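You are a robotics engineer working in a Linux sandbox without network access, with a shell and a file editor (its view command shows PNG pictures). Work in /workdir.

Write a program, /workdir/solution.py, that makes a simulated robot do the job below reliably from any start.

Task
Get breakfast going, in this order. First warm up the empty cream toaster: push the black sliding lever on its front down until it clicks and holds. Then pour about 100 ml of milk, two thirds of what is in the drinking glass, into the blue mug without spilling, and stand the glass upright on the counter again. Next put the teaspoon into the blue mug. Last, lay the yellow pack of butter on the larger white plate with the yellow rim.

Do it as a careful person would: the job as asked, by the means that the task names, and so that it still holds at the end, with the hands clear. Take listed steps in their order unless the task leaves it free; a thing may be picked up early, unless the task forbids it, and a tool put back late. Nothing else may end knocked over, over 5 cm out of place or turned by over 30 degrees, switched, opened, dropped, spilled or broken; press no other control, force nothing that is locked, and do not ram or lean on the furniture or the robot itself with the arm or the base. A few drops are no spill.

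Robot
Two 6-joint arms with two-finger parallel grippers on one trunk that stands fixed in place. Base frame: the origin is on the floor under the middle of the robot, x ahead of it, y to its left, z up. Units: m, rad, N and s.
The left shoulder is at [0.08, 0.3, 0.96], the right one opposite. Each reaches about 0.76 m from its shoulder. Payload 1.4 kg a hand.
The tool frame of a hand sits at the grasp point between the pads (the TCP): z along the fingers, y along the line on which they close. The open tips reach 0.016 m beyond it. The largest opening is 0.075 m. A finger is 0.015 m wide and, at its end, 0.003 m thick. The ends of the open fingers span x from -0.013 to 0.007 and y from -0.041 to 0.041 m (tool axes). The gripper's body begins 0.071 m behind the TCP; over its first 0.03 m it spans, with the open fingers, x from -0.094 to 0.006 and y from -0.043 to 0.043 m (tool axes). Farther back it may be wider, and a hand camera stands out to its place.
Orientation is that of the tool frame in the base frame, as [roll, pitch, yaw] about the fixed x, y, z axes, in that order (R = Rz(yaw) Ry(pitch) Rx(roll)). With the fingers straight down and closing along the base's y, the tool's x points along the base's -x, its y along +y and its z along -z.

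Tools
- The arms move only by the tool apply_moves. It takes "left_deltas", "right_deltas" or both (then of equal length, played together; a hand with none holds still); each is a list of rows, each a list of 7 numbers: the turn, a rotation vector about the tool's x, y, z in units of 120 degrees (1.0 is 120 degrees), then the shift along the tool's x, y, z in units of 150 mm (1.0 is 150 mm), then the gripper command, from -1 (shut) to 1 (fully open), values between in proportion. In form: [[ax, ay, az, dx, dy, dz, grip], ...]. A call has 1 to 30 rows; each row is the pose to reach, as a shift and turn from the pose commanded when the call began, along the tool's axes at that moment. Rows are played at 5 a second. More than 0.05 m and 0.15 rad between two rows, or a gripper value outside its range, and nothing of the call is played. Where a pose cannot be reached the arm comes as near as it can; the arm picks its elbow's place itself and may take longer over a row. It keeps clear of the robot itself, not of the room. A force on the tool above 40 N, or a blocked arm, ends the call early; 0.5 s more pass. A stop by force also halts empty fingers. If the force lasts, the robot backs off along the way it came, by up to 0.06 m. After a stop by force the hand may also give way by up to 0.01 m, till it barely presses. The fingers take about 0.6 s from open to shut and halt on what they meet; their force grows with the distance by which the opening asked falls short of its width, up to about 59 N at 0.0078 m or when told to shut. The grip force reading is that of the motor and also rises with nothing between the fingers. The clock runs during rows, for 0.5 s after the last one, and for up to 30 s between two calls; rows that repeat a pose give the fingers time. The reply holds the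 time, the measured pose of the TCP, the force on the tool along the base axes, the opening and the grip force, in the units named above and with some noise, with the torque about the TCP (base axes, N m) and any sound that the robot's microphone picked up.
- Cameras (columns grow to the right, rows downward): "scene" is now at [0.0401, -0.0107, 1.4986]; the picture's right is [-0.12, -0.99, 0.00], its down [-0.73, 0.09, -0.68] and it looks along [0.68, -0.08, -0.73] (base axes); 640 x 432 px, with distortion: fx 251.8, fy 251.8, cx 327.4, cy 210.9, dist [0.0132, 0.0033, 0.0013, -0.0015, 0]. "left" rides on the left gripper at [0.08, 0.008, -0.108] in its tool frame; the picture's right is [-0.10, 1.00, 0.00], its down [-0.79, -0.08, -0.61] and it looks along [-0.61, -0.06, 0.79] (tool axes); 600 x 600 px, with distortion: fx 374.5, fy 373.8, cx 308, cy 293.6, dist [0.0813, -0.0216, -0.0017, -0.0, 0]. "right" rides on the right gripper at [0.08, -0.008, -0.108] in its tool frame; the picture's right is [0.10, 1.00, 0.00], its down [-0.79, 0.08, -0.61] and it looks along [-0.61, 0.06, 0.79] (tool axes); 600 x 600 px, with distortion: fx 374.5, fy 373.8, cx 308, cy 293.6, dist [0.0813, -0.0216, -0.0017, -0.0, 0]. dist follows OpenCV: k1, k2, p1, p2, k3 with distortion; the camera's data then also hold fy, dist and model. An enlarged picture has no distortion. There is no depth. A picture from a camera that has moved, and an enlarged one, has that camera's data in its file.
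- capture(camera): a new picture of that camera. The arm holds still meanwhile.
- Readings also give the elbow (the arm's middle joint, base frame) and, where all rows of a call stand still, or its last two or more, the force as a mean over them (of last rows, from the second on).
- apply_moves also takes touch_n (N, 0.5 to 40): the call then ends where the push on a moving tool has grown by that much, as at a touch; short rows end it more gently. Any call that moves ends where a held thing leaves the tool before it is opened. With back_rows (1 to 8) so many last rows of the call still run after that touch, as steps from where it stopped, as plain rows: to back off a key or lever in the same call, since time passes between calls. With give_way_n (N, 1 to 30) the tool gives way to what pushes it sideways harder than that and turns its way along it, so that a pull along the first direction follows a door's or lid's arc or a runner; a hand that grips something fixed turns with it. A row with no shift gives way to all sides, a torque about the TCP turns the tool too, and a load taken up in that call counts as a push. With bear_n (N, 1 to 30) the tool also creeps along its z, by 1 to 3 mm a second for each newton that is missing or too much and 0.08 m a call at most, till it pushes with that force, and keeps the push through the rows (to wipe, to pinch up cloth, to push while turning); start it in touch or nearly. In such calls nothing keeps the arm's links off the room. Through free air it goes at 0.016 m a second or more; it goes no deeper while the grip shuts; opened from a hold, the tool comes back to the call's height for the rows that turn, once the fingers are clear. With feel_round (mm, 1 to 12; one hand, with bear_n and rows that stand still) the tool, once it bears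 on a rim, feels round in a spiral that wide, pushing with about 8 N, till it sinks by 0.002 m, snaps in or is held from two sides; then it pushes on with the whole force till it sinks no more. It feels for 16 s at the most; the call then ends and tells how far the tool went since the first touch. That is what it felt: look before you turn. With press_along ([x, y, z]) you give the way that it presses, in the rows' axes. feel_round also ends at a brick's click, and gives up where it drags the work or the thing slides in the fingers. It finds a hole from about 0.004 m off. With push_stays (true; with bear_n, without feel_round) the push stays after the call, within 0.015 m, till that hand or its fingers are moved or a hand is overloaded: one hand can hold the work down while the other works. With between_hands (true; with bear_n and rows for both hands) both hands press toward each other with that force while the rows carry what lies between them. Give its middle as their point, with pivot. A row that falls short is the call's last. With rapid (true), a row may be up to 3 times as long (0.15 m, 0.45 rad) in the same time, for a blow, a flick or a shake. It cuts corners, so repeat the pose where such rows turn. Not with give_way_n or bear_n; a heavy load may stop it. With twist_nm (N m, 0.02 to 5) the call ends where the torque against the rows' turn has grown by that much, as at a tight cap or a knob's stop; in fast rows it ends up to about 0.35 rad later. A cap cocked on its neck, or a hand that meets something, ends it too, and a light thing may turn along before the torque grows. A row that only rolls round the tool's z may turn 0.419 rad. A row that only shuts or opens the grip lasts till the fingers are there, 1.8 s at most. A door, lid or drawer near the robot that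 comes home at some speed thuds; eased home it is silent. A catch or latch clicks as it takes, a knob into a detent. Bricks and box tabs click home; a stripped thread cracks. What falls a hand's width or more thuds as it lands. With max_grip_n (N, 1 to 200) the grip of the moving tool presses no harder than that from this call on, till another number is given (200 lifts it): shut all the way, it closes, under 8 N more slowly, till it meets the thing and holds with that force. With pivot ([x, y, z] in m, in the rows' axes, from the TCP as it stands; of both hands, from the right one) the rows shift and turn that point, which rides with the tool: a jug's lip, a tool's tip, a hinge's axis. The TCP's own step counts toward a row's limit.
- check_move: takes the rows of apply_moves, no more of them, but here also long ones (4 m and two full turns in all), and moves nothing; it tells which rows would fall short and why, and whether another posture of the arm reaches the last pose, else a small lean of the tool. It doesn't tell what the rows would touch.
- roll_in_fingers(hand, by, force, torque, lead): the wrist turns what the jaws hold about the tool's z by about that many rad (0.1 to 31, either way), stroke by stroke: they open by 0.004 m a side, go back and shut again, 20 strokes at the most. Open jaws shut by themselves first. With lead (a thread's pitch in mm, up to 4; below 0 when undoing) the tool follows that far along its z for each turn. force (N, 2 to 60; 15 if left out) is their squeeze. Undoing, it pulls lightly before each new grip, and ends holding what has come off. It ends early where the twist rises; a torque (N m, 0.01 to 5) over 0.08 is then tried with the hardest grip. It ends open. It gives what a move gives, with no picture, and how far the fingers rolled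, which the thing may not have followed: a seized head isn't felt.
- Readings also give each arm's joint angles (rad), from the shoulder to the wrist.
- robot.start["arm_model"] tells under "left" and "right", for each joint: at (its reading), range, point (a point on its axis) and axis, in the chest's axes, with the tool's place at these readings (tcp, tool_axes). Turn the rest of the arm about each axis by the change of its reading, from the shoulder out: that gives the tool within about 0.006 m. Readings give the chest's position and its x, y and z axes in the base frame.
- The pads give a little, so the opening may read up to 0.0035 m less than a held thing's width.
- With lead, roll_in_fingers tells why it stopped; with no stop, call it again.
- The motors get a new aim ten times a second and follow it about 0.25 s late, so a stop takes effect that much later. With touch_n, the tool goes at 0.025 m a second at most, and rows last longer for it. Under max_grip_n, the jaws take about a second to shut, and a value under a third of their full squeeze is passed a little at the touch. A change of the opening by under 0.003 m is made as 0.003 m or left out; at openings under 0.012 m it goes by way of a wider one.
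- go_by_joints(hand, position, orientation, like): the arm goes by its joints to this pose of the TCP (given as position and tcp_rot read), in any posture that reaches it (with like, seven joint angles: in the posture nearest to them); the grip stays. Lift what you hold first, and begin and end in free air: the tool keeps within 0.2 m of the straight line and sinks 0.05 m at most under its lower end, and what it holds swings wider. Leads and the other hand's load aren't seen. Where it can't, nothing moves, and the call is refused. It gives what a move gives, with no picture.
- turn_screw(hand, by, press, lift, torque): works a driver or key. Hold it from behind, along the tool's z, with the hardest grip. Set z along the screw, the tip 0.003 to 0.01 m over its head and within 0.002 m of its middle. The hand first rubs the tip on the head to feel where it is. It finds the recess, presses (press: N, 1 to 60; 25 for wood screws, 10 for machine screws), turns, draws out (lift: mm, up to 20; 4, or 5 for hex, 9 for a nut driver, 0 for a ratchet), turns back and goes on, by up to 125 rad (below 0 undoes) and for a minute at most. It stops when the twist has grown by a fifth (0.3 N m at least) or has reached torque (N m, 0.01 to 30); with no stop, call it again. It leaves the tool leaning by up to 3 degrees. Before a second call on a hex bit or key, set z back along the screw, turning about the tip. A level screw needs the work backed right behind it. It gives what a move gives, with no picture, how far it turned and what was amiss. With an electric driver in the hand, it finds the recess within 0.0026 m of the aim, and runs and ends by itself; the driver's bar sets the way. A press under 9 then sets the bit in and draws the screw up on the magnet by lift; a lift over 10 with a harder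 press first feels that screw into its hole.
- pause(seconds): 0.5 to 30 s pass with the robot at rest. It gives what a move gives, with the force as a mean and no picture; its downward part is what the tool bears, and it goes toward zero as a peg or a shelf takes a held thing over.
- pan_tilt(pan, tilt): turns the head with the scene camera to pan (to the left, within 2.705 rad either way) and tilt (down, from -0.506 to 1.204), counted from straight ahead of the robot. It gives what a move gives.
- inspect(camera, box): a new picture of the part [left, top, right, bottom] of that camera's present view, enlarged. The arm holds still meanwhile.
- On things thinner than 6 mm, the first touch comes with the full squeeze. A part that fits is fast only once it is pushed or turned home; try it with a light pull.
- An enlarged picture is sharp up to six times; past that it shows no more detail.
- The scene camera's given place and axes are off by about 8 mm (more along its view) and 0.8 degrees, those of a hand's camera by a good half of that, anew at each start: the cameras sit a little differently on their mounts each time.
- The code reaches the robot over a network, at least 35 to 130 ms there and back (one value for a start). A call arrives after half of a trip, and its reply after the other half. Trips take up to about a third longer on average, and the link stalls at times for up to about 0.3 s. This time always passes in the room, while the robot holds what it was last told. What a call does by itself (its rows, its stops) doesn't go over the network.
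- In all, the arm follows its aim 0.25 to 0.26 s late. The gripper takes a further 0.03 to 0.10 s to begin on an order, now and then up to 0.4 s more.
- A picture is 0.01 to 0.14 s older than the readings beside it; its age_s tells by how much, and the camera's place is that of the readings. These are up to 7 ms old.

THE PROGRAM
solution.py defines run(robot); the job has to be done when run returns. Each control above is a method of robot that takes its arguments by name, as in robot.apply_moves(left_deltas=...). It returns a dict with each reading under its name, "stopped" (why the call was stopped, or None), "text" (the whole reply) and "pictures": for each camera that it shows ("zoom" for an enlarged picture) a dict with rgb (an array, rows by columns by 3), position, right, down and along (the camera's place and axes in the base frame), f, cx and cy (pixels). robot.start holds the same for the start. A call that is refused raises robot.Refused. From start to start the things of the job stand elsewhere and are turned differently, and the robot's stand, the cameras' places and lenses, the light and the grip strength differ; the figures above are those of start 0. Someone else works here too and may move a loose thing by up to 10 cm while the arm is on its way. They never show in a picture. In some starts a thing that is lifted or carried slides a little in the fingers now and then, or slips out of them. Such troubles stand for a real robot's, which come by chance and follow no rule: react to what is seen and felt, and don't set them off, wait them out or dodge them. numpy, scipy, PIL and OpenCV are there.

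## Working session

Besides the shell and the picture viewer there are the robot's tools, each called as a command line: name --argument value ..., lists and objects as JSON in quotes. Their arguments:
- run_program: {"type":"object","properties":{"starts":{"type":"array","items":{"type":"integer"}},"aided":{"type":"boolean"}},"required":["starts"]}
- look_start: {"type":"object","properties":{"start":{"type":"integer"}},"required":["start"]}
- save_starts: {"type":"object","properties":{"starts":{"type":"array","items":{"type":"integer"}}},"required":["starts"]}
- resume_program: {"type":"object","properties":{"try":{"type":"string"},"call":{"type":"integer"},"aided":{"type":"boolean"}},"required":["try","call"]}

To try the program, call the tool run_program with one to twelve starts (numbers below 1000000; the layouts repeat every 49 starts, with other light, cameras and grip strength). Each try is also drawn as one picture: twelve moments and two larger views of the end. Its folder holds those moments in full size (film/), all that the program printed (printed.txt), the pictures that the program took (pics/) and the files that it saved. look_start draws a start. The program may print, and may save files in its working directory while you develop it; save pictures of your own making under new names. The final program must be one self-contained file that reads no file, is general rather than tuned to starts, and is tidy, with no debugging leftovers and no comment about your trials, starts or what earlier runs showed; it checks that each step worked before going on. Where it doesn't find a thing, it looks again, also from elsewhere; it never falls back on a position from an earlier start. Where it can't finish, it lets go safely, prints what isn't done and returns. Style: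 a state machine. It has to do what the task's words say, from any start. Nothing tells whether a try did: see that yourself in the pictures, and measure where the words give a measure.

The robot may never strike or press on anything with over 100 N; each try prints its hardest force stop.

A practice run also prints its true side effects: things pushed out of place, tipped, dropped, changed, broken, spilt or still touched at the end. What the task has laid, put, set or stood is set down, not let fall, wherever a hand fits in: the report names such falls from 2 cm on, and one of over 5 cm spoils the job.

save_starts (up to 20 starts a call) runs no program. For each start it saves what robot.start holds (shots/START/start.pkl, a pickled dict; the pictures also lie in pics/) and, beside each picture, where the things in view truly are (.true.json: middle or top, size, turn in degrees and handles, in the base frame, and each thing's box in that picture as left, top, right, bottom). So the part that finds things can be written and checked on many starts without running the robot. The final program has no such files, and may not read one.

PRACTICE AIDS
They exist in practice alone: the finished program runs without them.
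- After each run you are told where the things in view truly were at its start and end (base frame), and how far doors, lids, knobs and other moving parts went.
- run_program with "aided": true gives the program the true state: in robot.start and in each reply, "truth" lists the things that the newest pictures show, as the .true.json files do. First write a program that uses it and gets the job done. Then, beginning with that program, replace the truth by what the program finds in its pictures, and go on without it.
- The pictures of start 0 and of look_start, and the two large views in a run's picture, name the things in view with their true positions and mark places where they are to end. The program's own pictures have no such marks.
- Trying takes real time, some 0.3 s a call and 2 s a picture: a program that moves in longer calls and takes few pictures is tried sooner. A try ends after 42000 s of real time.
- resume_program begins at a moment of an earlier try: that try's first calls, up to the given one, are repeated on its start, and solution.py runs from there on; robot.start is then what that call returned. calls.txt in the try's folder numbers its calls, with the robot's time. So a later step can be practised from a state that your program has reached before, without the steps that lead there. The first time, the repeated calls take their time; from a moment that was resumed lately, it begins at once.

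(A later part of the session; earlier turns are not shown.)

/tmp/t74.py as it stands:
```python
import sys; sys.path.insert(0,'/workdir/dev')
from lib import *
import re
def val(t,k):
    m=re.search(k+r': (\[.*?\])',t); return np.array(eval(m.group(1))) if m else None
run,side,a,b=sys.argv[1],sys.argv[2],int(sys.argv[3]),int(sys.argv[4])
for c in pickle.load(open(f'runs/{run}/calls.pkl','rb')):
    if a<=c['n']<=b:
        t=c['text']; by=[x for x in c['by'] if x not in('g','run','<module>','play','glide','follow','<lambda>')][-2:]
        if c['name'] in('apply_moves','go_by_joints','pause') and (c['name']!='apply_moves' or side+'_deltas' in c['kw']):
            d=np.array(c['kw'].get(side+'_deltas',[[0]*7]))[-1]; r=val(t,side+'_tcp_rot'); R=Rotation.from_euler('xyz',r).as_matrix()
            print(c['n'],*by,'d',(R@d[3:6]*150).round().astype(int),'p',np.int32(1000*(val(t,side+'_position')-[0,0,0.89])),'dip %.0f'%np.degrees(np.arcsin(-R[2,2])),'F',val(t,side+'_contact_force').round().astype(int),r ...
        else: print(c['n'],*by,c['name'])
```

run_program --starts '[14,16,7,20,33,8,9,11,12,13]' --aided true

```text
start 14: the program ran to its end; ended at 448 s after 238 calls; force stops 0; side effects: none; picture: runs/022_start14/film.png
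truly, at the start (base frame, m): toaster lever middle [0.811, 0.248, 1.016], slid to -0.0 (shut 0.0, open 0.076); drinking glass middle [0.565, -0.165, 0.945], turned 78.0 degrees; enamel mug middle [0.555, -0.274, 0.93], turned -172.0 degrees; breakfast counter top [0.82, -1.2, 0.89], turned -90.0 degrees; teaspoon middle [0.588, 0.274, 0.897], turned -55.0 degrees; butter pack middle [0.595, 0.405, 0.91], turned -84.0 degrees; plate middle [0.63, 0.03, 0.899], turned 0.0 degrees; toaster browning dial middle [0.705, 0.207, 0.928], turned to 100.0 degrees (shut 0.0, open 250.0); enamel mug middle [0.593, -0.574, 0.93], turned 160.0 degrees; tea drawer middle [0.731, -0.385, 0.724], slid to 0.0 (shut 0.0, open 0.359); cutlery drawer middle [0.731, 0.158, 0.724], slid to 0.0 (shut 0.0, open 0.359); kettle switch middle [0.757, -0.113, 0.928], turned to 0.0 degrees (shut 0.0, open 14.0); coffee jug middle [0.792, -0.447, 0.996], turned 176.0 degrees
truly, at the end (base frame, m): toaster lever middle [0.811, 0.248, 1.016], slid to -0.0 (shut 0.0, open 0.076); drinking glass middle [0.57, -0.166, 0.945], turned 74.0 degrees; enamel mug middle [0.555, -0.274, 0.93], turned -172.0 degrees; butter pack middle [0.638, 0.031, 0.914], turned 160.0 degrees; plate middle [0.63, 0.03, 0.899], turned 0.0 degrees; enamel mug middle [0.593, -0.574, 0.93], turned 160.0 degrees
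truly, parts that move: toaster lever slides from 0 (shut) to 76 (open) mm: -0 at the start, -0 to 75.7 on the way, -0 at the end; toaster browning dial turns from 0 (shut) to 250 (open) degrees: 100 at the start, 100 to 100 on the way, 100 at the end; tea drawer slides from 0 (shut) to 359 (open) mm: 0 at the start, 0 to 0 on the way, 0 at the end; cutlery drawer slides from 0 (shut) to 359 (open) mm: 0 at the start, 0 to 0 on the way, 0 at the end; kettle switch turns from 0 (shut) to 14 (open) degrees: 0 at the start, 0 to 0 on the way, 0 at the end; toaster cancel button slides from 0 (shut) to 2 (open) mm: -0 at the start, -0 to -0 on the way, -0 at the end; kettle lid turns from 0 (shut) to 82 (open) degrees: -0 at the start, -0 to -0 on the way, -0 at the end; coffee machine switch turns from -7 (shut) to 7 (open) degrees: -7 at the start, -7 to -7 on the way, -7 at the end
glass 65.4 left 54/53 slid 8 low -0/9 [81 heard: pop] dark 188 take_spoon: the fingers missed the spoon
dark 194 spoon 1.6 low -1/7 spoon-turned dark 193 spoon 4.6 pass 7.8 dark 351 turned turned butter 62.2 low -3/9 lost 5/43

start 16: the program ran to its end; ended at 386 s after 206 calls; force stops 0; side effects: none; picture: runs/022_start16/film.png
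truly, at the start (base frame, m): toaster lever middle [0.811, 0.198, 1.016], slid to -0.0 (shut 0.0, open 0.076); drinking glass middle [0.539, -0.204, 0.945], turned 175.0 degrees; enamel mug middle [0.668, -0.291, 0.93], turned -103.0 degrees; breakfast counter top [0.82, -1.25, 0.89], turned -90.0 degrees; teaspoon middle [0.594, 0.216, 0.897], turned -20.0 degrees; butter pack middle [0.618, 0.359, 0.91], turned 152.0 degrees; plate middle [0.63, -0.02, 0.899], turned 0.0 degrees; toaster browning dial middle [0.705, 0.157, 0.928], turned to 100.0 degrees (shut 0.0, open 250.0); kettle switch middle [0.757, -0.163, 0.928], turned to 0.0 degrees (shut 0.0, open 14.0); enamel mug middle [0.593, -0.624, 0.93], turned 160.0 degrees; tea drawer middle [0.731, -0.435, 0.724], slid to 0.0 (shut 0.0, open 0.359); cutlery drawer middle [0.731, 0.108, 0.724], slid to 0.0 (shut 0.0, open 0.359)
truly, at the end (base frame, m): toaster lever middle [0.811, 0.198, 1.016], slid to -0.0 (shut 0.0, open 0.076); drinking glass middle [0.533, -0.205, 0.945], turned 179.0 degrees; enamel mug middle [0.668, -0.292, 0.93], turned -103.0 degrees; teaspoon middle [0.654, -0.28, 0.952], turned -1.0 degrees; butter pack middle [0.633, -0.018, 0.914], turned 169.0 degrees; plate middle [0.63, -0.02, 0.899], turned 0.0 degrees; enamel mug middle [0.593, -0.624, 0.93], turned 160.0 degrees
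truly, parts that move: toaster lever slides from 0 (shut) to 76 (open) mm: -0 at the start, -0 to 75.6 on the way, -0 at the end; toaster browning dial turns from 0 (shut) to 250 (open) degrees: 100 at the start, 100 to 100 on the way, 100 at the end; kettle switch turns from 0 (shut) to 14 (open) degrees: 0 at the start, 0 to 0 on the way, 0 at the end; tea drawer slides from 0 (shut) to 359 (open) mm: 0 at the start, 0 to 0 on the way, 0 at the end; cutlery drawer slides from 0 (shut) to 359 (open) mm: 0 at the start, 0 to 0 on the way, 0 at the end; toaster cancel button slides from 0 (shut) to 2 (open) mm: -0 at the start, -0 to -0 on the way, -0 at the end; kettle lid turns from 0 (shut) to 82 (open) degrees: -0 at the start, -0 to -0 on the way, -0 at the end; coffee machine switch turns from -7 (shut) to 7 (open) degrees: -7 at the start, -7 to -7 on the way, -7 at the end
glass 67.7 slid 29 take_glass: the glass is not as expected in the fingers
low -2/7 glass 67.7 [86 heard: pop] left 54/53 low -2/7 dark 105 spoon 5.0 pass_spoon: the spoon slipped out of the fingers
dark 101 spoon 5.6 pass 2.4 dark 344 butter 60.7 low -8/6 lost 9/40

start 7: the program ran to its end; ended at 1156 s after 601 calls; force stops 1, the hardest at 40 N; side effects: butter block on the floor; toast plate was pushed out of place; butter block was dropped, not set down; butter pack was let fall 87 cm into its place; picture: runs/022_start7/film.png
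truly, at the start (base frame, m): toaster lever middle [0.811, 0.148, 1.016], slid to -0.0 (shut 0.0, open 0.076); drinking glass middle [0.551, -0.257, 0.945], turned 114.0 degrees; enamel mug middle [0.68, -0.337, 0.93], turned -69.0 degrees; teaspoon middle [0.562, 0.102, 0.897], turned -15.0 degrees; butter pack middle [0.561, 0.298, 0.91], turned -142.0 degrees; plate middle [0.63, -0.07, 0.899], turned 0.0 degrees; toaster browning dial middle [0.705, 0.107, 0.928], turned to 100.0 degrees (shut 0.0, open 250.0); kettle switch middle [0.757, -0.213, 0.928], turned to 0.0 degrees (shut 0.0, open 14.0); tea drawer middle [0.731, -0.485, 0.724], slid to 0.0 (shut 0.0, open 0.359); enamel mug middle [0.593, -0.674, 0.93], turned 160.0 degrees; cutlery drawer middle [0.731, 0.058, 0.724], slid to 0.0 (shut 0.0, open 0.359)
truly, at the end (base frame, m): toaster lever middle [0.813, 0.147, 1.016], slid to -0.0 (shut 0.0, open 0.076); drinking glass middle [0.534, -0.293, 0.945], turned 106.0 degrees; enamel mug middle [0.68, -0.338, 0.93], turned -69.0 degrees; teaspoon middle [0.658, -0.323, 0.948], turned -20.0 degrees; plate middle [0.615, -0.172, 0.899], turned -16.0 degrees; enamel mug middle [0.593, -0.674, 0.93], turned 160.0 degrees
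truly, parts that move: toaster lever slides from 0 (shut) to 76 (open) mm: -0 at the start, -0 to 75.7 on the way, -0 at the end; toaster browning dial turns from 0 (shut) to 250 (open) degrees: 100 at the start, 100 to 100 on the way, 100 at the end; kettle switch turns from 0 (shut) to 14 (open) degrees: 0 at the start, 0 to 0 on the way, 0 at the end; tea drawer slides from 0 (shut) to 359 (open) mm: 0 at the start, 0 to 0 on the way, 0 at the end; cutlery drawer slides from 0 (shut) to 359 (open) mm: 0 at the start, 0 to 0 on the way, 0 at the end; toaster cancel button slides from 0 (shut) to 2 (open) mm: -0 at the start, -0 to -0 on the way, -0 at the end; kettle lid turns from 0 (shut) to 82 (open) degrees: -0 at the start, -0 to -0 on the way, -0 at the end; coffee machine switch turns from -7 (shut) to 7 (open) degrees: -7 at the start, -7 to -7 on the way, -7 at the end
glass 64.9 slid 7 slid 7 left 53/53 low 0/5 dark 62 [84 heard: pop] spoon 4.8 [98 stop] pass_spoon: the right arm fell short: stopped in row 1 (left hand): the force on the tool passed its limit at 40 N (the readings are from after the stop); the commanded pose is now the measured one
low -3/9 dark 72 twice(7,1) spoon 5.0 pass_spoon: the right hand missed the spoon's handle
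low -2/9 dark 68 spoon 5.0 pass 2.7 dark 333 butter 64.9 lay_butter: the left arm is held up
low 5/6 [252 heard: thud] take_butter: the fingers missed the butter
next_step: the butter is not to be seen
next_step: the butter is not to be seen
next_step: the butter is not to be seen
next_step: the butter is not to be seen
next_step: the butter is not to be seen
next_step: the butter is not to be seen
twice(18,4) next_step: the butter is not to be seen
next_step: the butter is not to be seen
next_step: the butter is not to be seen
twice(23,6) next_step: the butter is not to be seen
Not done: lay the butter on the plate
lost 3/106

start 20: the program ran to its end; ended at 234 s after 127 calls; force stops 0; side effects: water glass tipped; spilled 149 ml or g; water glass was dropped, not set down; something was spilt; picture: runs/022_start20/film.png
truly, at the start (base frame, m): toaster lever middle [0.761, 0.198, 1.016], slid to -0.0 (shut 0.0, open 0.076); drinking glass middle [0.595, -0.201, 0.945], turned -91.0 degrees; enamel mug middle [0.501, -0.318, 0.93], turned 149.0 degrees; teaspoon middle [0.514, 0.175, 0.897], turned -158.0 degrees; butter pack middle [0.561, 0.295, 0.91], turned -8.0 degrees; plate middle [0.58, -0.02, 0.899], turned 0.0 degrees; toaster browning dial middle [0.655, 0.157, 0.928], turned to 100.0 degrees (shut 0.0, open 250.0); cutlery drawer middle [0.681, 0.108, 0.724], slid to 0.0 (shut 0.0, open 0.359); mint tea box middle [0.664, -0.288, 0.727], turned -88.0 degrees; enamel mug middle [0.543, -0.624, 0.93], turned 160.0 degrees; ginger tea box middle [0.665, -0.432, 0.727], turned -88.0 degrees; toaster middle [0.792, 0.201, 0.985], turned -84.0 degrees; kettle switch middle [0.707, -0.163, 0.928], turned to 0.0 degrees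 (shut 0.0, open 14.0); tea drawer middle [0.681, -0.435, 0.724], slid to 0.0 (shut 0.0, open 0.359)
truly, at the end (base frame, m): toaster lever middle [0.761, 0.198, 1.016], slid to -0.0 (shut 0.0, open 0.076); drinking glass middle [0.646, -0.273, 0.923], turned -87.0 degrees; enamel mug middle [0.501, -0.318, 0.93], turned 149.0 degrees; teaspoon middle [0.514, 0.175, 0.897], turned -158.0 degrees; butter pack middle [0.561, 0.295, 0.91], turned -8.0 degrees; plate middle [0.58, -0.02, 0.899], turned 0.0 degrees; enamel mug middle [0.543, -0.624, 0.93], turned 160.0 degrees; coffee machine switch middle [0.681, -0.551, 0.908], turned to -7.0 degrees (shut -7.0, open 7.0)
truly, parts that move: toaster lever slides from 0 (shut) to 76 (open) mm: -0 at the start, -0 to 75.7 on the way, -0 at the end; toaster browning dial turns from 0 (shut) to 250 (open) degrees: 100 at the start, 100 to 100 on the way, 100 at the end; cutlery drawer slides from 0 (shut) to 359 (open) mm: 0 at the start, 0 to 0 on the way, 0 at the end; kettle switch turns from 0 (shut) to 14 (open) degrees: 0 at the start, 0 to 0 on the way, 0 at the end; tea drawer slides from 0 (shut) to 359 (open) mm: 0 at the start, 0 to 0 on the way, 0 at the end; toaster cancel button slides from 0 (shut) to 2 (open) mm: -0 at the start, -0 to -0 on the way, -0 at the end; kettle lid turns from 0 (shut) to 82 (open) degrees: -0 at the start, -0 to -0 on the way, -0 at the end; coffee machine switch turns from -7 (shut) to 7 (open) degrees: -7 at the start, -7 to -7 on the way, -7 at the end
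glass 67.5 pour_milk: the glass slipped out of the fingers
take_glass: the glass is not seen where it was
glass 62.6 slid 63 take_glass: the glass is not as expected in the fingers
[82 heard: pop] recover: the glass slipped out of the fingers
glass 63.0 slid 8 take_glass: the glass is not as expected in the fingers
recover: the glass slipped out of the fingers
take_glass: there is no way to take the glass and pour
take_glass: the glass is not seen where it was
Not done: pour the milk and stand the glass on the counter
Not done: put the teaspoon into the mug
Not done: lay the butter on the plate
lost 10/24

start 33: the program ran to its end; ended at 352 s after 184 calls; force stops 0; side effects: none; picture: runs/022_start33/film.png
truly, at the start (base frame, m): toaster lever middle [0.761, 0.198, 1.016], slid to -0.0 (shut 0.0, open 0.076); drinking glass middle [0.512, -0.239, 0.945], turned -3.0 degrees; enamel mug middle [0.565, -0.358, 0.93], turned -100.0 degrees; teaspoon middle [0.508, 0.198, 0.897], turned -26.0 degrees; butter pack middle [0.577, 0.357, 0.91], turned -76.0 degrees; plate middle [0.58, -0.02, 0.899], turned 0.0 degrees; toaster browning dial middle [0.655, 0.157, 0.928], turned to 100.0 degrees (shut 0.0, open 250.0); cutlery drawer middle [0.681, 0.108, 0.724], slid to 0.0 (shut 0.0, open 0.359); enamel mug middle [0.543, -0.624, 0.93], turned 160.0 degrees; toaster middle [0.792, 0.201, 0.985], turned -84.0 degrees; kettle switch middle [0.707, -0.163, 0.928], turned to 0.0 degrees (shut 0.0, open 14.0); tea drawer middle [0.681, -0.435, 0.724], slid to 0.0 (shut 0.0, open 0.359)
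truly, at the end (base frame, m): toaster lever middle [0.761, 0.198, 1.016], slid to -0.0 (shut 0.0, open 0.076); drinking glass middle [0.515, -0.239, 0.945], turned 5.0 degrees; enamel mug middle [0.565, -0.358, 0.93], turned -100.0 degrees; butter pack middle [0.573, -0.018, 0.914], turned -30.0 degrees; plate middle [0.58, -0.02, 0.899], turned 0.0 degrees; enamel mug middle [0.543, -0.624, 0.93], turned 160.0 degrees; coffee machine switch middle [0.681, -0.551, 0.908], turned to -7.0 degrees (shut -7.0, open 7.0)
truly, parts that move: toaster lever slides from 0 (shut) to 76 (open) mm: -0 at the start, -0 to 75.7 on the way, -0 at the end; toaster browning dial turns from 0 (shut) to 250 (open) degrees: 100 at the start, 100 to 100 on the way, 100 at the end; cutlery drawer slides from 0 (shut) to 359 (open) mm: 0 at the start, 0 to 0 on the way, 0 at the end; kettle switch turns from 0 (shut) to 14 (open) degrees: 0 at the start, 0 to 0 on the way, 0 at the end; tea drawer slides from 0 (shut) to 359 (open) mm: 0 at the start, 0 to 0 on the way, 0 at the end; toaster cancel button slides from 0 (shut) to 2 (open) mm: -0 at the start, -0 to -0 on the way, -0 at the end; kettle lid turns from 0 (shut) to 82 (open) degrees: -0 at the start, -0 to -0 on the way, -0 at the end; coffee machine switch turns from -7 (shut) to 7 (open) degrees: -7 at the start, -7 to -7 on the way, -7 at the end
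glass 67.1 slid 7 left 66/53 low -1/6 [79 heard: pop] dark 150 spoon 5.0 FORCED-TURN low -0/7 spoon-turned dark 154 spoon 4.8 pass 2.5 dark 376 butter 61.9 low -9/7 lost 0/34

start 8: the program ran to its end; ended at 342 s after 169 calls; force stops 1, the hardest at 40 N; side effects: none; picture: runs/022_start8/film.png
truly, at the start (base frame, m): toaster lever middle [0.761, 0.198, 1.016], slid to -0.0 (shut 0.0, open 0.076); drinking glass middle [0.5, -0.304, 0.945], turned 179.0 degrees; enamel mug middle [0.534, -0.465, 0.93], turned -161.0 degrees; breakfast counter top [0.77, -1.25, 0.89], turned -90.0 degrees; teaspoon middle [0.511, 0.189, 0.897], turned -157.0 degrees; butter pack middle [0.553, 0.317, 0.91], turned -63.0 degrees; plate middle [0.56, -0.059, 0.899], turned -89.0 degrees; toaster browning dial middle [0.655, 0.157, 0.928], turned to 100.0 degrees (shut 0.0, open 250.0); cutlery drawer middle [0.681, 0.108, 0.724], slid to 0.0 (shut 0.0, open 0.359); enamel mug middle [0.543, -0.624, 0.93], turned 160.0 degrees; toaster middle [0.792, 0.201, 0.985], turned -84.0 degrees; kettle switch middle [0.707, -0.163, 0.928], turned to 0.0 degrees (shut 0.0, open 14.0); tea drawer middle [0.681, -0.435, 0.724], slid to 0.0 (shut 0.0, open 0.359)
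truly, at the end (base frame, m): toaster lever middle [0.761, 0.198, 1.016], slid to -0.0 (shut 0.0, open 0.076); drinking glass middle [0.507, -0.304, 0.945], turned 179.0 degrees; enamel mug middle [0.534, -0.465, 0.93], turned -161.0 degrees; butter pack middle [0.563, -0.062, 0.914], turned -31.0 degrees; plate middle [0.56, -0.059, 0.899], turned -89.0 degrees; enamel mug middle [0.543, -0.624, 0.93], turned 160.0 degrees
truly, parts that move: toaster lever slides from 0 (shut) to 76 (open) mm: -0 at the start, -0 to 75.4 on the way, -0 at the end; toaster browning dial turns from 0 (shut) to 250 (open) degrees: 100 at the start, 100 to 100 on the way, 100 at the end; cutlery drawer slides from 0 (shut) to 359 (open) mm: 0 at the start, 0 to 0 on the way, 0 at the end; kettle switch turns from 0 (shut) to 14 (open) degrees: 0 at the start, 0 to 0 on the way, 0 at the end; tea drawer slides from 0 (shut) to 359 (open) mm: 0 at the start, 0 to 0 on the way, 0 at the end; toaster cancel button slides from 0 (shut) to 2 (open) mm: -0 at the start, -0 to -0 on the way, -0 at the end; kettle lid turns from 0 (shut) to 82 (open) degrees: -0 at the start, -0 to -0 on the way, -0 at the end; coffee machine switch turns from -7 (shut) to 7 (open) degrees: -7 at the start, -7 to -7 on the way, -7 at the end
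[33 stop] press_lever: the left arm fell short: stopped in row 3 (left hand): the force on the tool passed its limit at 40 N (the readings are from after the stop); the commanded pose is now the measured one
twice(16,16) glass 64.4 slid 9 left 52/53 low 1/5 dark 200 [84 heard: pop] spoon 5.0 pass 2.6 dark 248 butter 60.4 take_butter: the butter slipped out of the fingers
butter 60.7 low 1/6 lost 4/33

start 9: the program ran to its end; ended at 306 s after 154 calls; force stops 0; side effects: none; picture: runs/022_start9/film.png
truly, at the start (base frame, m): toaster lever middle [0.761, 0.148, 1.016], slid to -0.0 (shut 0.0, open 0.076); drinking glass middle [0.552, -0.248, 0.945], turned 176.0 degrees; enamel mug middle [0.555, -0.503, 0.93], turned -91.0 degrees; teaspoon middle [0.522, 0.121, 0.897], turned 3.0 degrees; butter pack middle [0.524, 0.238, 0.91], turned 62.0 degrees; plate middle [0.58, -0.07, 0.899], turned 0.0 degrees; toaster cancel button middle [0.653, 0.167, 0.928], slid to -0.0 (shut 0.0, open 0.002); kettle switch middle [0.707, -0.213, 0.928], turned to 0.0 degrees (shut 0.0, open 14.0); toaster browning dial middle [0.655, 0.107, 0.928], turned to 100.0 degrees (shut 0.0, open 250.0); tea drawer middle [0.681, -0.485, 0.724], slid to 0.0 (shut 0.0, open 0.359); cutlery drawer middle [0.681, 0.058, 0.724], slid to 0.0 (shut 0.0, open 0.359); enamel mug middle [0.543, -0.674, 0.93], turned 160.0 degrees; coffee machine switch middle [0.681, -0.601, 0.908], turned to -7.0 degrees (shut -7.0, open 7.0); kettle middle [0.807, -0.213, 1.004], turned -104.0 degrees; toaster middle [0.792, 0.151, 0.985], turned -84.0 degrees; kettle base middle [0.814, -0.183, 0.901], turned -104.0 degrees
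truly, at the end (base frame, m): toaster lever middle [0.761, 0.148, 1.016], slid to -0.0 (shut 0.0, open 0.076); drinking glass middle [0.555, -0.248, 0.945], turned 177.0 degrees; enamel mug middle [0.555, -0.503, 0.93], turned -91.0 degrees; teaspoon middle [0.538, -0.485, 0.949], turned -33.0 degrees; butter pack middle [0.587, -0.071, 0.914], turned -39.0 degrees; plate middle [0.58, -0.07, 0.899], turned 0.0 degrees; enamel mug middle [0.543, -0.674, 0.93], turned 160.0 degrees; coffee machine switch middle [0.681, -0.601, 0.908], turned to -7.0 degrees (shut -7.0, open 7.0)
truly, parts that move: toaster lever slides from 0 (shut) to 76 (open) mm: -0 at the start, -0 to 75.7 on the way, -0 at the end; toaster cancel button slides from 0 (shut) to 2 (open) mm: -0 at the start, -0 to -0 on the way, -0 at the end; kettle switch turns from 0 (shut) to 14 (open) degrees: 0 at the start, 0 to 0 on the way, 0 at the end; toaster browning dial turns from 0 (shut) to 250 (open) degrees: 100 at the start, 100 to 100 on the way, 100 at the end; tea drawer slides from 0 (shut) to 359 (open) mm: 0 at the start, 0 to 0 on the way, 0 at the end; cutlery drawer slides from 0 (shut) to 359 (open) mm: 0 at the start, 0 to 0 on the way, 0 at the end; coffee machine switch turns from -7 (shut) to 7 (open) degrees: -7 at the start, -7 to -7 on the way, -7 at the end; kettle lid turns from 0 (shut) to 82 (open) degrees: -0 at the start, -0 to -0 on the way, -0 at the end
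glass 67.0 left 51/53 low -1/6 [80 heard: pop] dark 213 spoon 4.7 pass 2.5 dark 513 butter 60.5 low 0/8 lost 1/29

start 11: the program ran to its end; ended at 306 s after 158 calls; force stops 0; side effects: none; picture: runs/022_start11/film.png
truly, at the start (base frame, m): toaster lever middle [0.761, 0.148, 1.016], slid to -0.0 (shut 0.0, open 0.076); drinking glass middle [0.54, -0.31, 0.945], turned -103.0 degrees; enamel mug middle [0.532, -0.44, 0.93], turned 63.0 degrees; teaspoon middle [0.501, 0.15, 0.897], turned -157.0 degrees; butter pack middle [0.574, 0.292, 0.91], turned -105.0 degrees; plate middle [0.58, -0.07, 0.899], turned 0.0 degrees; kettle switch middle [0.707, -0.213, 0.928], turned to 0.0 degrees (shut 0.0, open 14.0); toaster browning dial middle [0.655, 0.107, 0.928], turned to 100.0 degrees (shut 0.0, open 250.0); tea drawer middle [0.681, -0.485, 0.724], slid to 0.0 (shut 0.0, open 0.359); cutlery drawer middle [0.681, 0.058, 0.724], slid to 0.0 (shut 0.0, open 0.359); enamel mug middle [0.543, -0.674, 0.93], turned 160.0 degrees; kettle middle [0.807, -0.213, 1.004], turned -104.0 degrees; toaster middle [0.792, 0.151, 0.985], turned -84.0 degrees; kettle base middle [0.814, -0.183, 0.901], turned -104.0 degrees; coffee jug middle [0.742, -0.547, 0.996], turned 176.0 degrees
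truly, at the end (base frame, m): toaster lever middle [0.761, 0.148, 1.016], slid to -0.0 (shut 0.0, open 0.076); drinking glass middle [0.544, -0.31, 0.945], turned -109.0 degrees; enamel mug middle [0.532, -0.44, 0.93], turned 63.0 degrees; butter pack middle [0.582, -0.071, 0.914], turned 150.0 degrees; plate middle [0.58, -0.07, 0.899], turned 0.0 degrees; enamel mug middle [0.543, -0.674, 0.93], turned 160.0 degrees
truly, parts that move: toaster lever slides from 0 (shut) to 76 (open) mm: -0 at the start, -0 to 75.7 on the way, -0 at the end; kettle switch turns from 0 (shut) to 14 (open) degrees: 0 at the start, 0 to 0 on the way, 0 at the end; toaster browning dial turns from 0 (shut) to 250 (open) degrees: 100 at the start, 100 to 100 on the way, 100 at the end; tea drawer slides from 0 (shut) to 359 (open) mm: 0 at the start, 0 to 0 on the way, 0 at the end; cutlery drawer slides from 0 (shut) to 359 (open) mm: 0 at the start, 0 to 0 on the way, 0 at the end; toaster cancel button slides from 0 (shut) to 2 (open) mm: -0 at the start, -0 to -0 on the way, -0 at the end; kettle lid turns from 0 (shut) to 82 (open) degrees: -0 at the start, -0 to -0 on the way, -0 at the end; coffee machine switch turns from -7 (shut) to 7 (open) degrees: -7 at the start, -7 to -7 on the way, -7 at the end
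glass 65.9 left 61/53 slid 7 low -0/6 [80 heard: pop] dark 145 spoon 5.2 pass 2.9 dark 291 butter 64.4 low -4/6 lost 1/29

start 12: the program ran to its end; ended at 300 s after 156 calls; force stops 0; side effects: none; picture: runs/022_start12/film.png
truly, at the start (base frame, m): toaster lever middle [0.761, 0.198, 1.016], slid to -0.0 (shut 0.0, open 0.076); drinking glass middle [0.588, -0.202, 0.945], turned -77.0 degrees; enamel mug middle [0.607, -0.321, 0.93], turned 22.0 degrees; breakfast counter top [0.77, -1.25, 0.89], turned -90.0 degrees; teaspoon middle [0.526, 0.204, 0.897], turned 145.0 degrees; butter pack middle [0.546, 0.324, 0.91], turned 173.0 degrees; plate middle [0.58, -0.02, 0.899], turned 0.0 degrees; toaster browning dial middle [0.655, 0.157, 0.928], turned to 100.0 degrees (shut 0.0, open 250.0); kettle switch middle [0.707, -0.163, 0.928], turned to 0.0 degrees (shut 0.0, open 14.0); tea drawer middle [0.681, -0.435, 0.724], slid to 0.0 (shut 0.0, open 0.359); enamel mug middle [0.543, -0.624, 0.93], turned 160.0 degrees; cutlery drawer middle [0.681, 0.108, 0.724], slid to 0.0 (shut 0.0, open 0.359); coffee jug middle [0.742, -0.497, 0.996], turned 176.0 degrees; toaster middle [0.792, 0.201, 0.985], turned -84.0 degrees; kettle middle [0.807, -0.163, 1.004], turned -104.0 degrees; kettle base middle [0.814, -0.133, 0.901], turned -104.0 degrees
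truly, at the end (base frame, m): toaster lever middle [0.761, 0.198, 1.016], slid to -0.0 (shut 0.0, open 0.076); drinking glass middle [0.588, -0.201, 0.945], turned -77.0 degrees; enamel mug middle [0.607, -0.321, 0.93], turned 23.0 degrees; teaspoon middle [0.608, -0.338, 0.951], turned 172.0 degrees; butter pack middle [0.583, -0.022, 0.914], turned 150.0 degrees; plate middle [0.58, -0.02, 0.899], turned 0.0 degrees; enamel mug middle [0.543, -0.624, 0.93], turned 160.0 degrees; coffee machine switch middle [0.681, -0.551, 0.908], turned to -7.0 degrees (shut -7.0, open 7.0)
truly, parts that move: toaster lever slides from 0 (shut) to 76 (open) mm: -0 at the start, -0 to 75.7 on the way, -0 at the end; toaster browning dial turns from 0 (shut) to 250 (open) degrees: 100 at the start, 100 to 100 on the way, 100 at the end; kettle switch turns from 0 (shut) to 14 (open) degrees: 0 at the start, 0 to 0 on the way, 0 at the end; tea drawer slides from 0 (shut) to 359 (open) mm: 0 at the start, 0 to 0 on the way, 0 at the end; cutlery drawer slides from 0 (shut) to 359 (open) mm: 0 at the start, 0 to 0 on the way, 0 at the end; toaster cancel button slides from 0 (shut) to 2 (open) mm: -0 at the start, -0 to -0 on the way, -0 at the end; kettle lid turns from 0 (shut) to 82 (open) degrees: -0 at the start, -0 to -0 on the way, -0 at the end; coffee machine switch turns from -7 (shut) to 7 (open) degrees: -7 at the start, -7 to -7 on the way, -7 at the end
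glass 67.8 left 55/53 low -1/7 dark 180 [85 heard: pop] spoon 5.0 pass 2.5 dark 557 butter 61.0 low -6/9 lost 0/29

start 13: the program ran to its end; ended at 249 s after 124 calls; force stops 0; side effects: none; picture: runs/022_start13/film.png
truly, at the start (base frame, m): toaster lever middle [0.761, 0.248, 1.016], slid to -0.0 (shut 0.0, open 0.076); drinking glass middle [0.613, -0.158, 0.945], turned 166.0 degrees; enamel mug middle [0.508, -0.215, 0.93], turned -86.0 degrees; teaspoon middle [0.508, 0.215, 0.897], turned 19.0 degrees; butter pack middle [0.526, 0.322, 0.91], turned 46.0 degrees; plate middle [0.58, 0.03, 0.899], turned 0.0 degrees; toaster browning dial middle [0.655, 0.207, 0.928], turned to 100.0 degrees (shut 0.0, open 250.0); enamel mug middle [0.543, -0.574, 0.93], turned 160.0 degrees; tea drawer middle [0.681, -0.385, 0.724], slid to 0.0 (shut 0.0, open 0.359); cutlery drawer middle [0.681, 0.158, 0.724], slid to 0.0 (shut 0.0, open 0.359); kettle switch middle [0.707, -0.113, 0.928], turned to 0.0 degrees (shut 0.0, open 14.0); coffee jug middle [0.742, -0.447, 0.996], turned 176.0 degrees; toaster middle [0.792, 0.251, 0.985], turned -84.0 degrees
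truly, at the end (base frame, m): toaster lever middle [0.761, 0.248, 1.016], slid to -0.0 (shut 0.0, open 0.076); drinking glass middle [0.596, -0.16, 0.945], turned 168.0 degrees; enamel mug middle [0.508, -0.215, 0.93], turned -86.0 degrees; teaspoon middle [0.508, 0.215, 0.897], turned 19.0 degrees; butter pack middle [0.526, 0.322, 0.91], turned 46.0 degrees; plate middle [0.58, 0.03, 0.899], turned 0.0 degrees; enamel mug middle [0.543, -0.574, 0.93], turned 160.0 degrees; slice of bread middle [0.53, -0.831, 0.897]
truly, parts that move: toaster lever slides from 0 (shut) to 76 (open) mm: -0 at the start, -0 to 75.6 on the way, -0 at the end; toaster browning dial turns from 0 (shut) to 250 (open) degrees: 100 at the start, 100 to 100 on the way, 100 at the end; tea drawer slides from 0 (shut) to 359 (open) mm: 0 at the start, 0 to 0 on the way, 0 at the end; cutlery drawer slides from 0 (shut) to 359 (open) mm: 0 at the start, 0 to 0 on the way, 0 at the end; kettle switch turns from 0 (shut) to 14 (open) degrees: 0 at the start, 0 to 0 on the way, 0 at the end; coffee machine switch turns from -7 (shut) to 7 (open) degrees: -7 at the start, -7 to -7 on the way, -7 at the end; toaster cancel button slides from 0 (shut) to 2 (open) mm: -0 at the start, -0 to -0 on the way, -0 at the end; kettle lid turns from 0 (shut) to 82 (open) degrees: -0 at the start, -0 to -0 on the way, -0 at the end
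take_glass: the glass is not seen where it was
glass 66.1 slid 36 take_glass: the glass is not as expected in the fingers
low -0/9 take_glass: the glass is not seen where it was
[83 heard: pop] take_glass: the glass is not seen where it was
take_glass: the glass is not seen where it was
glass 66.1 slid 9 slid 12 slid 28 pour_milk: the glass is not as expected in the fingers
low -39/8 Not done: pour the milk and stand the glass on the counter
Not done: put the teaspoon into the mug
Not done: lay the butter on the plate
lost 4/22
```

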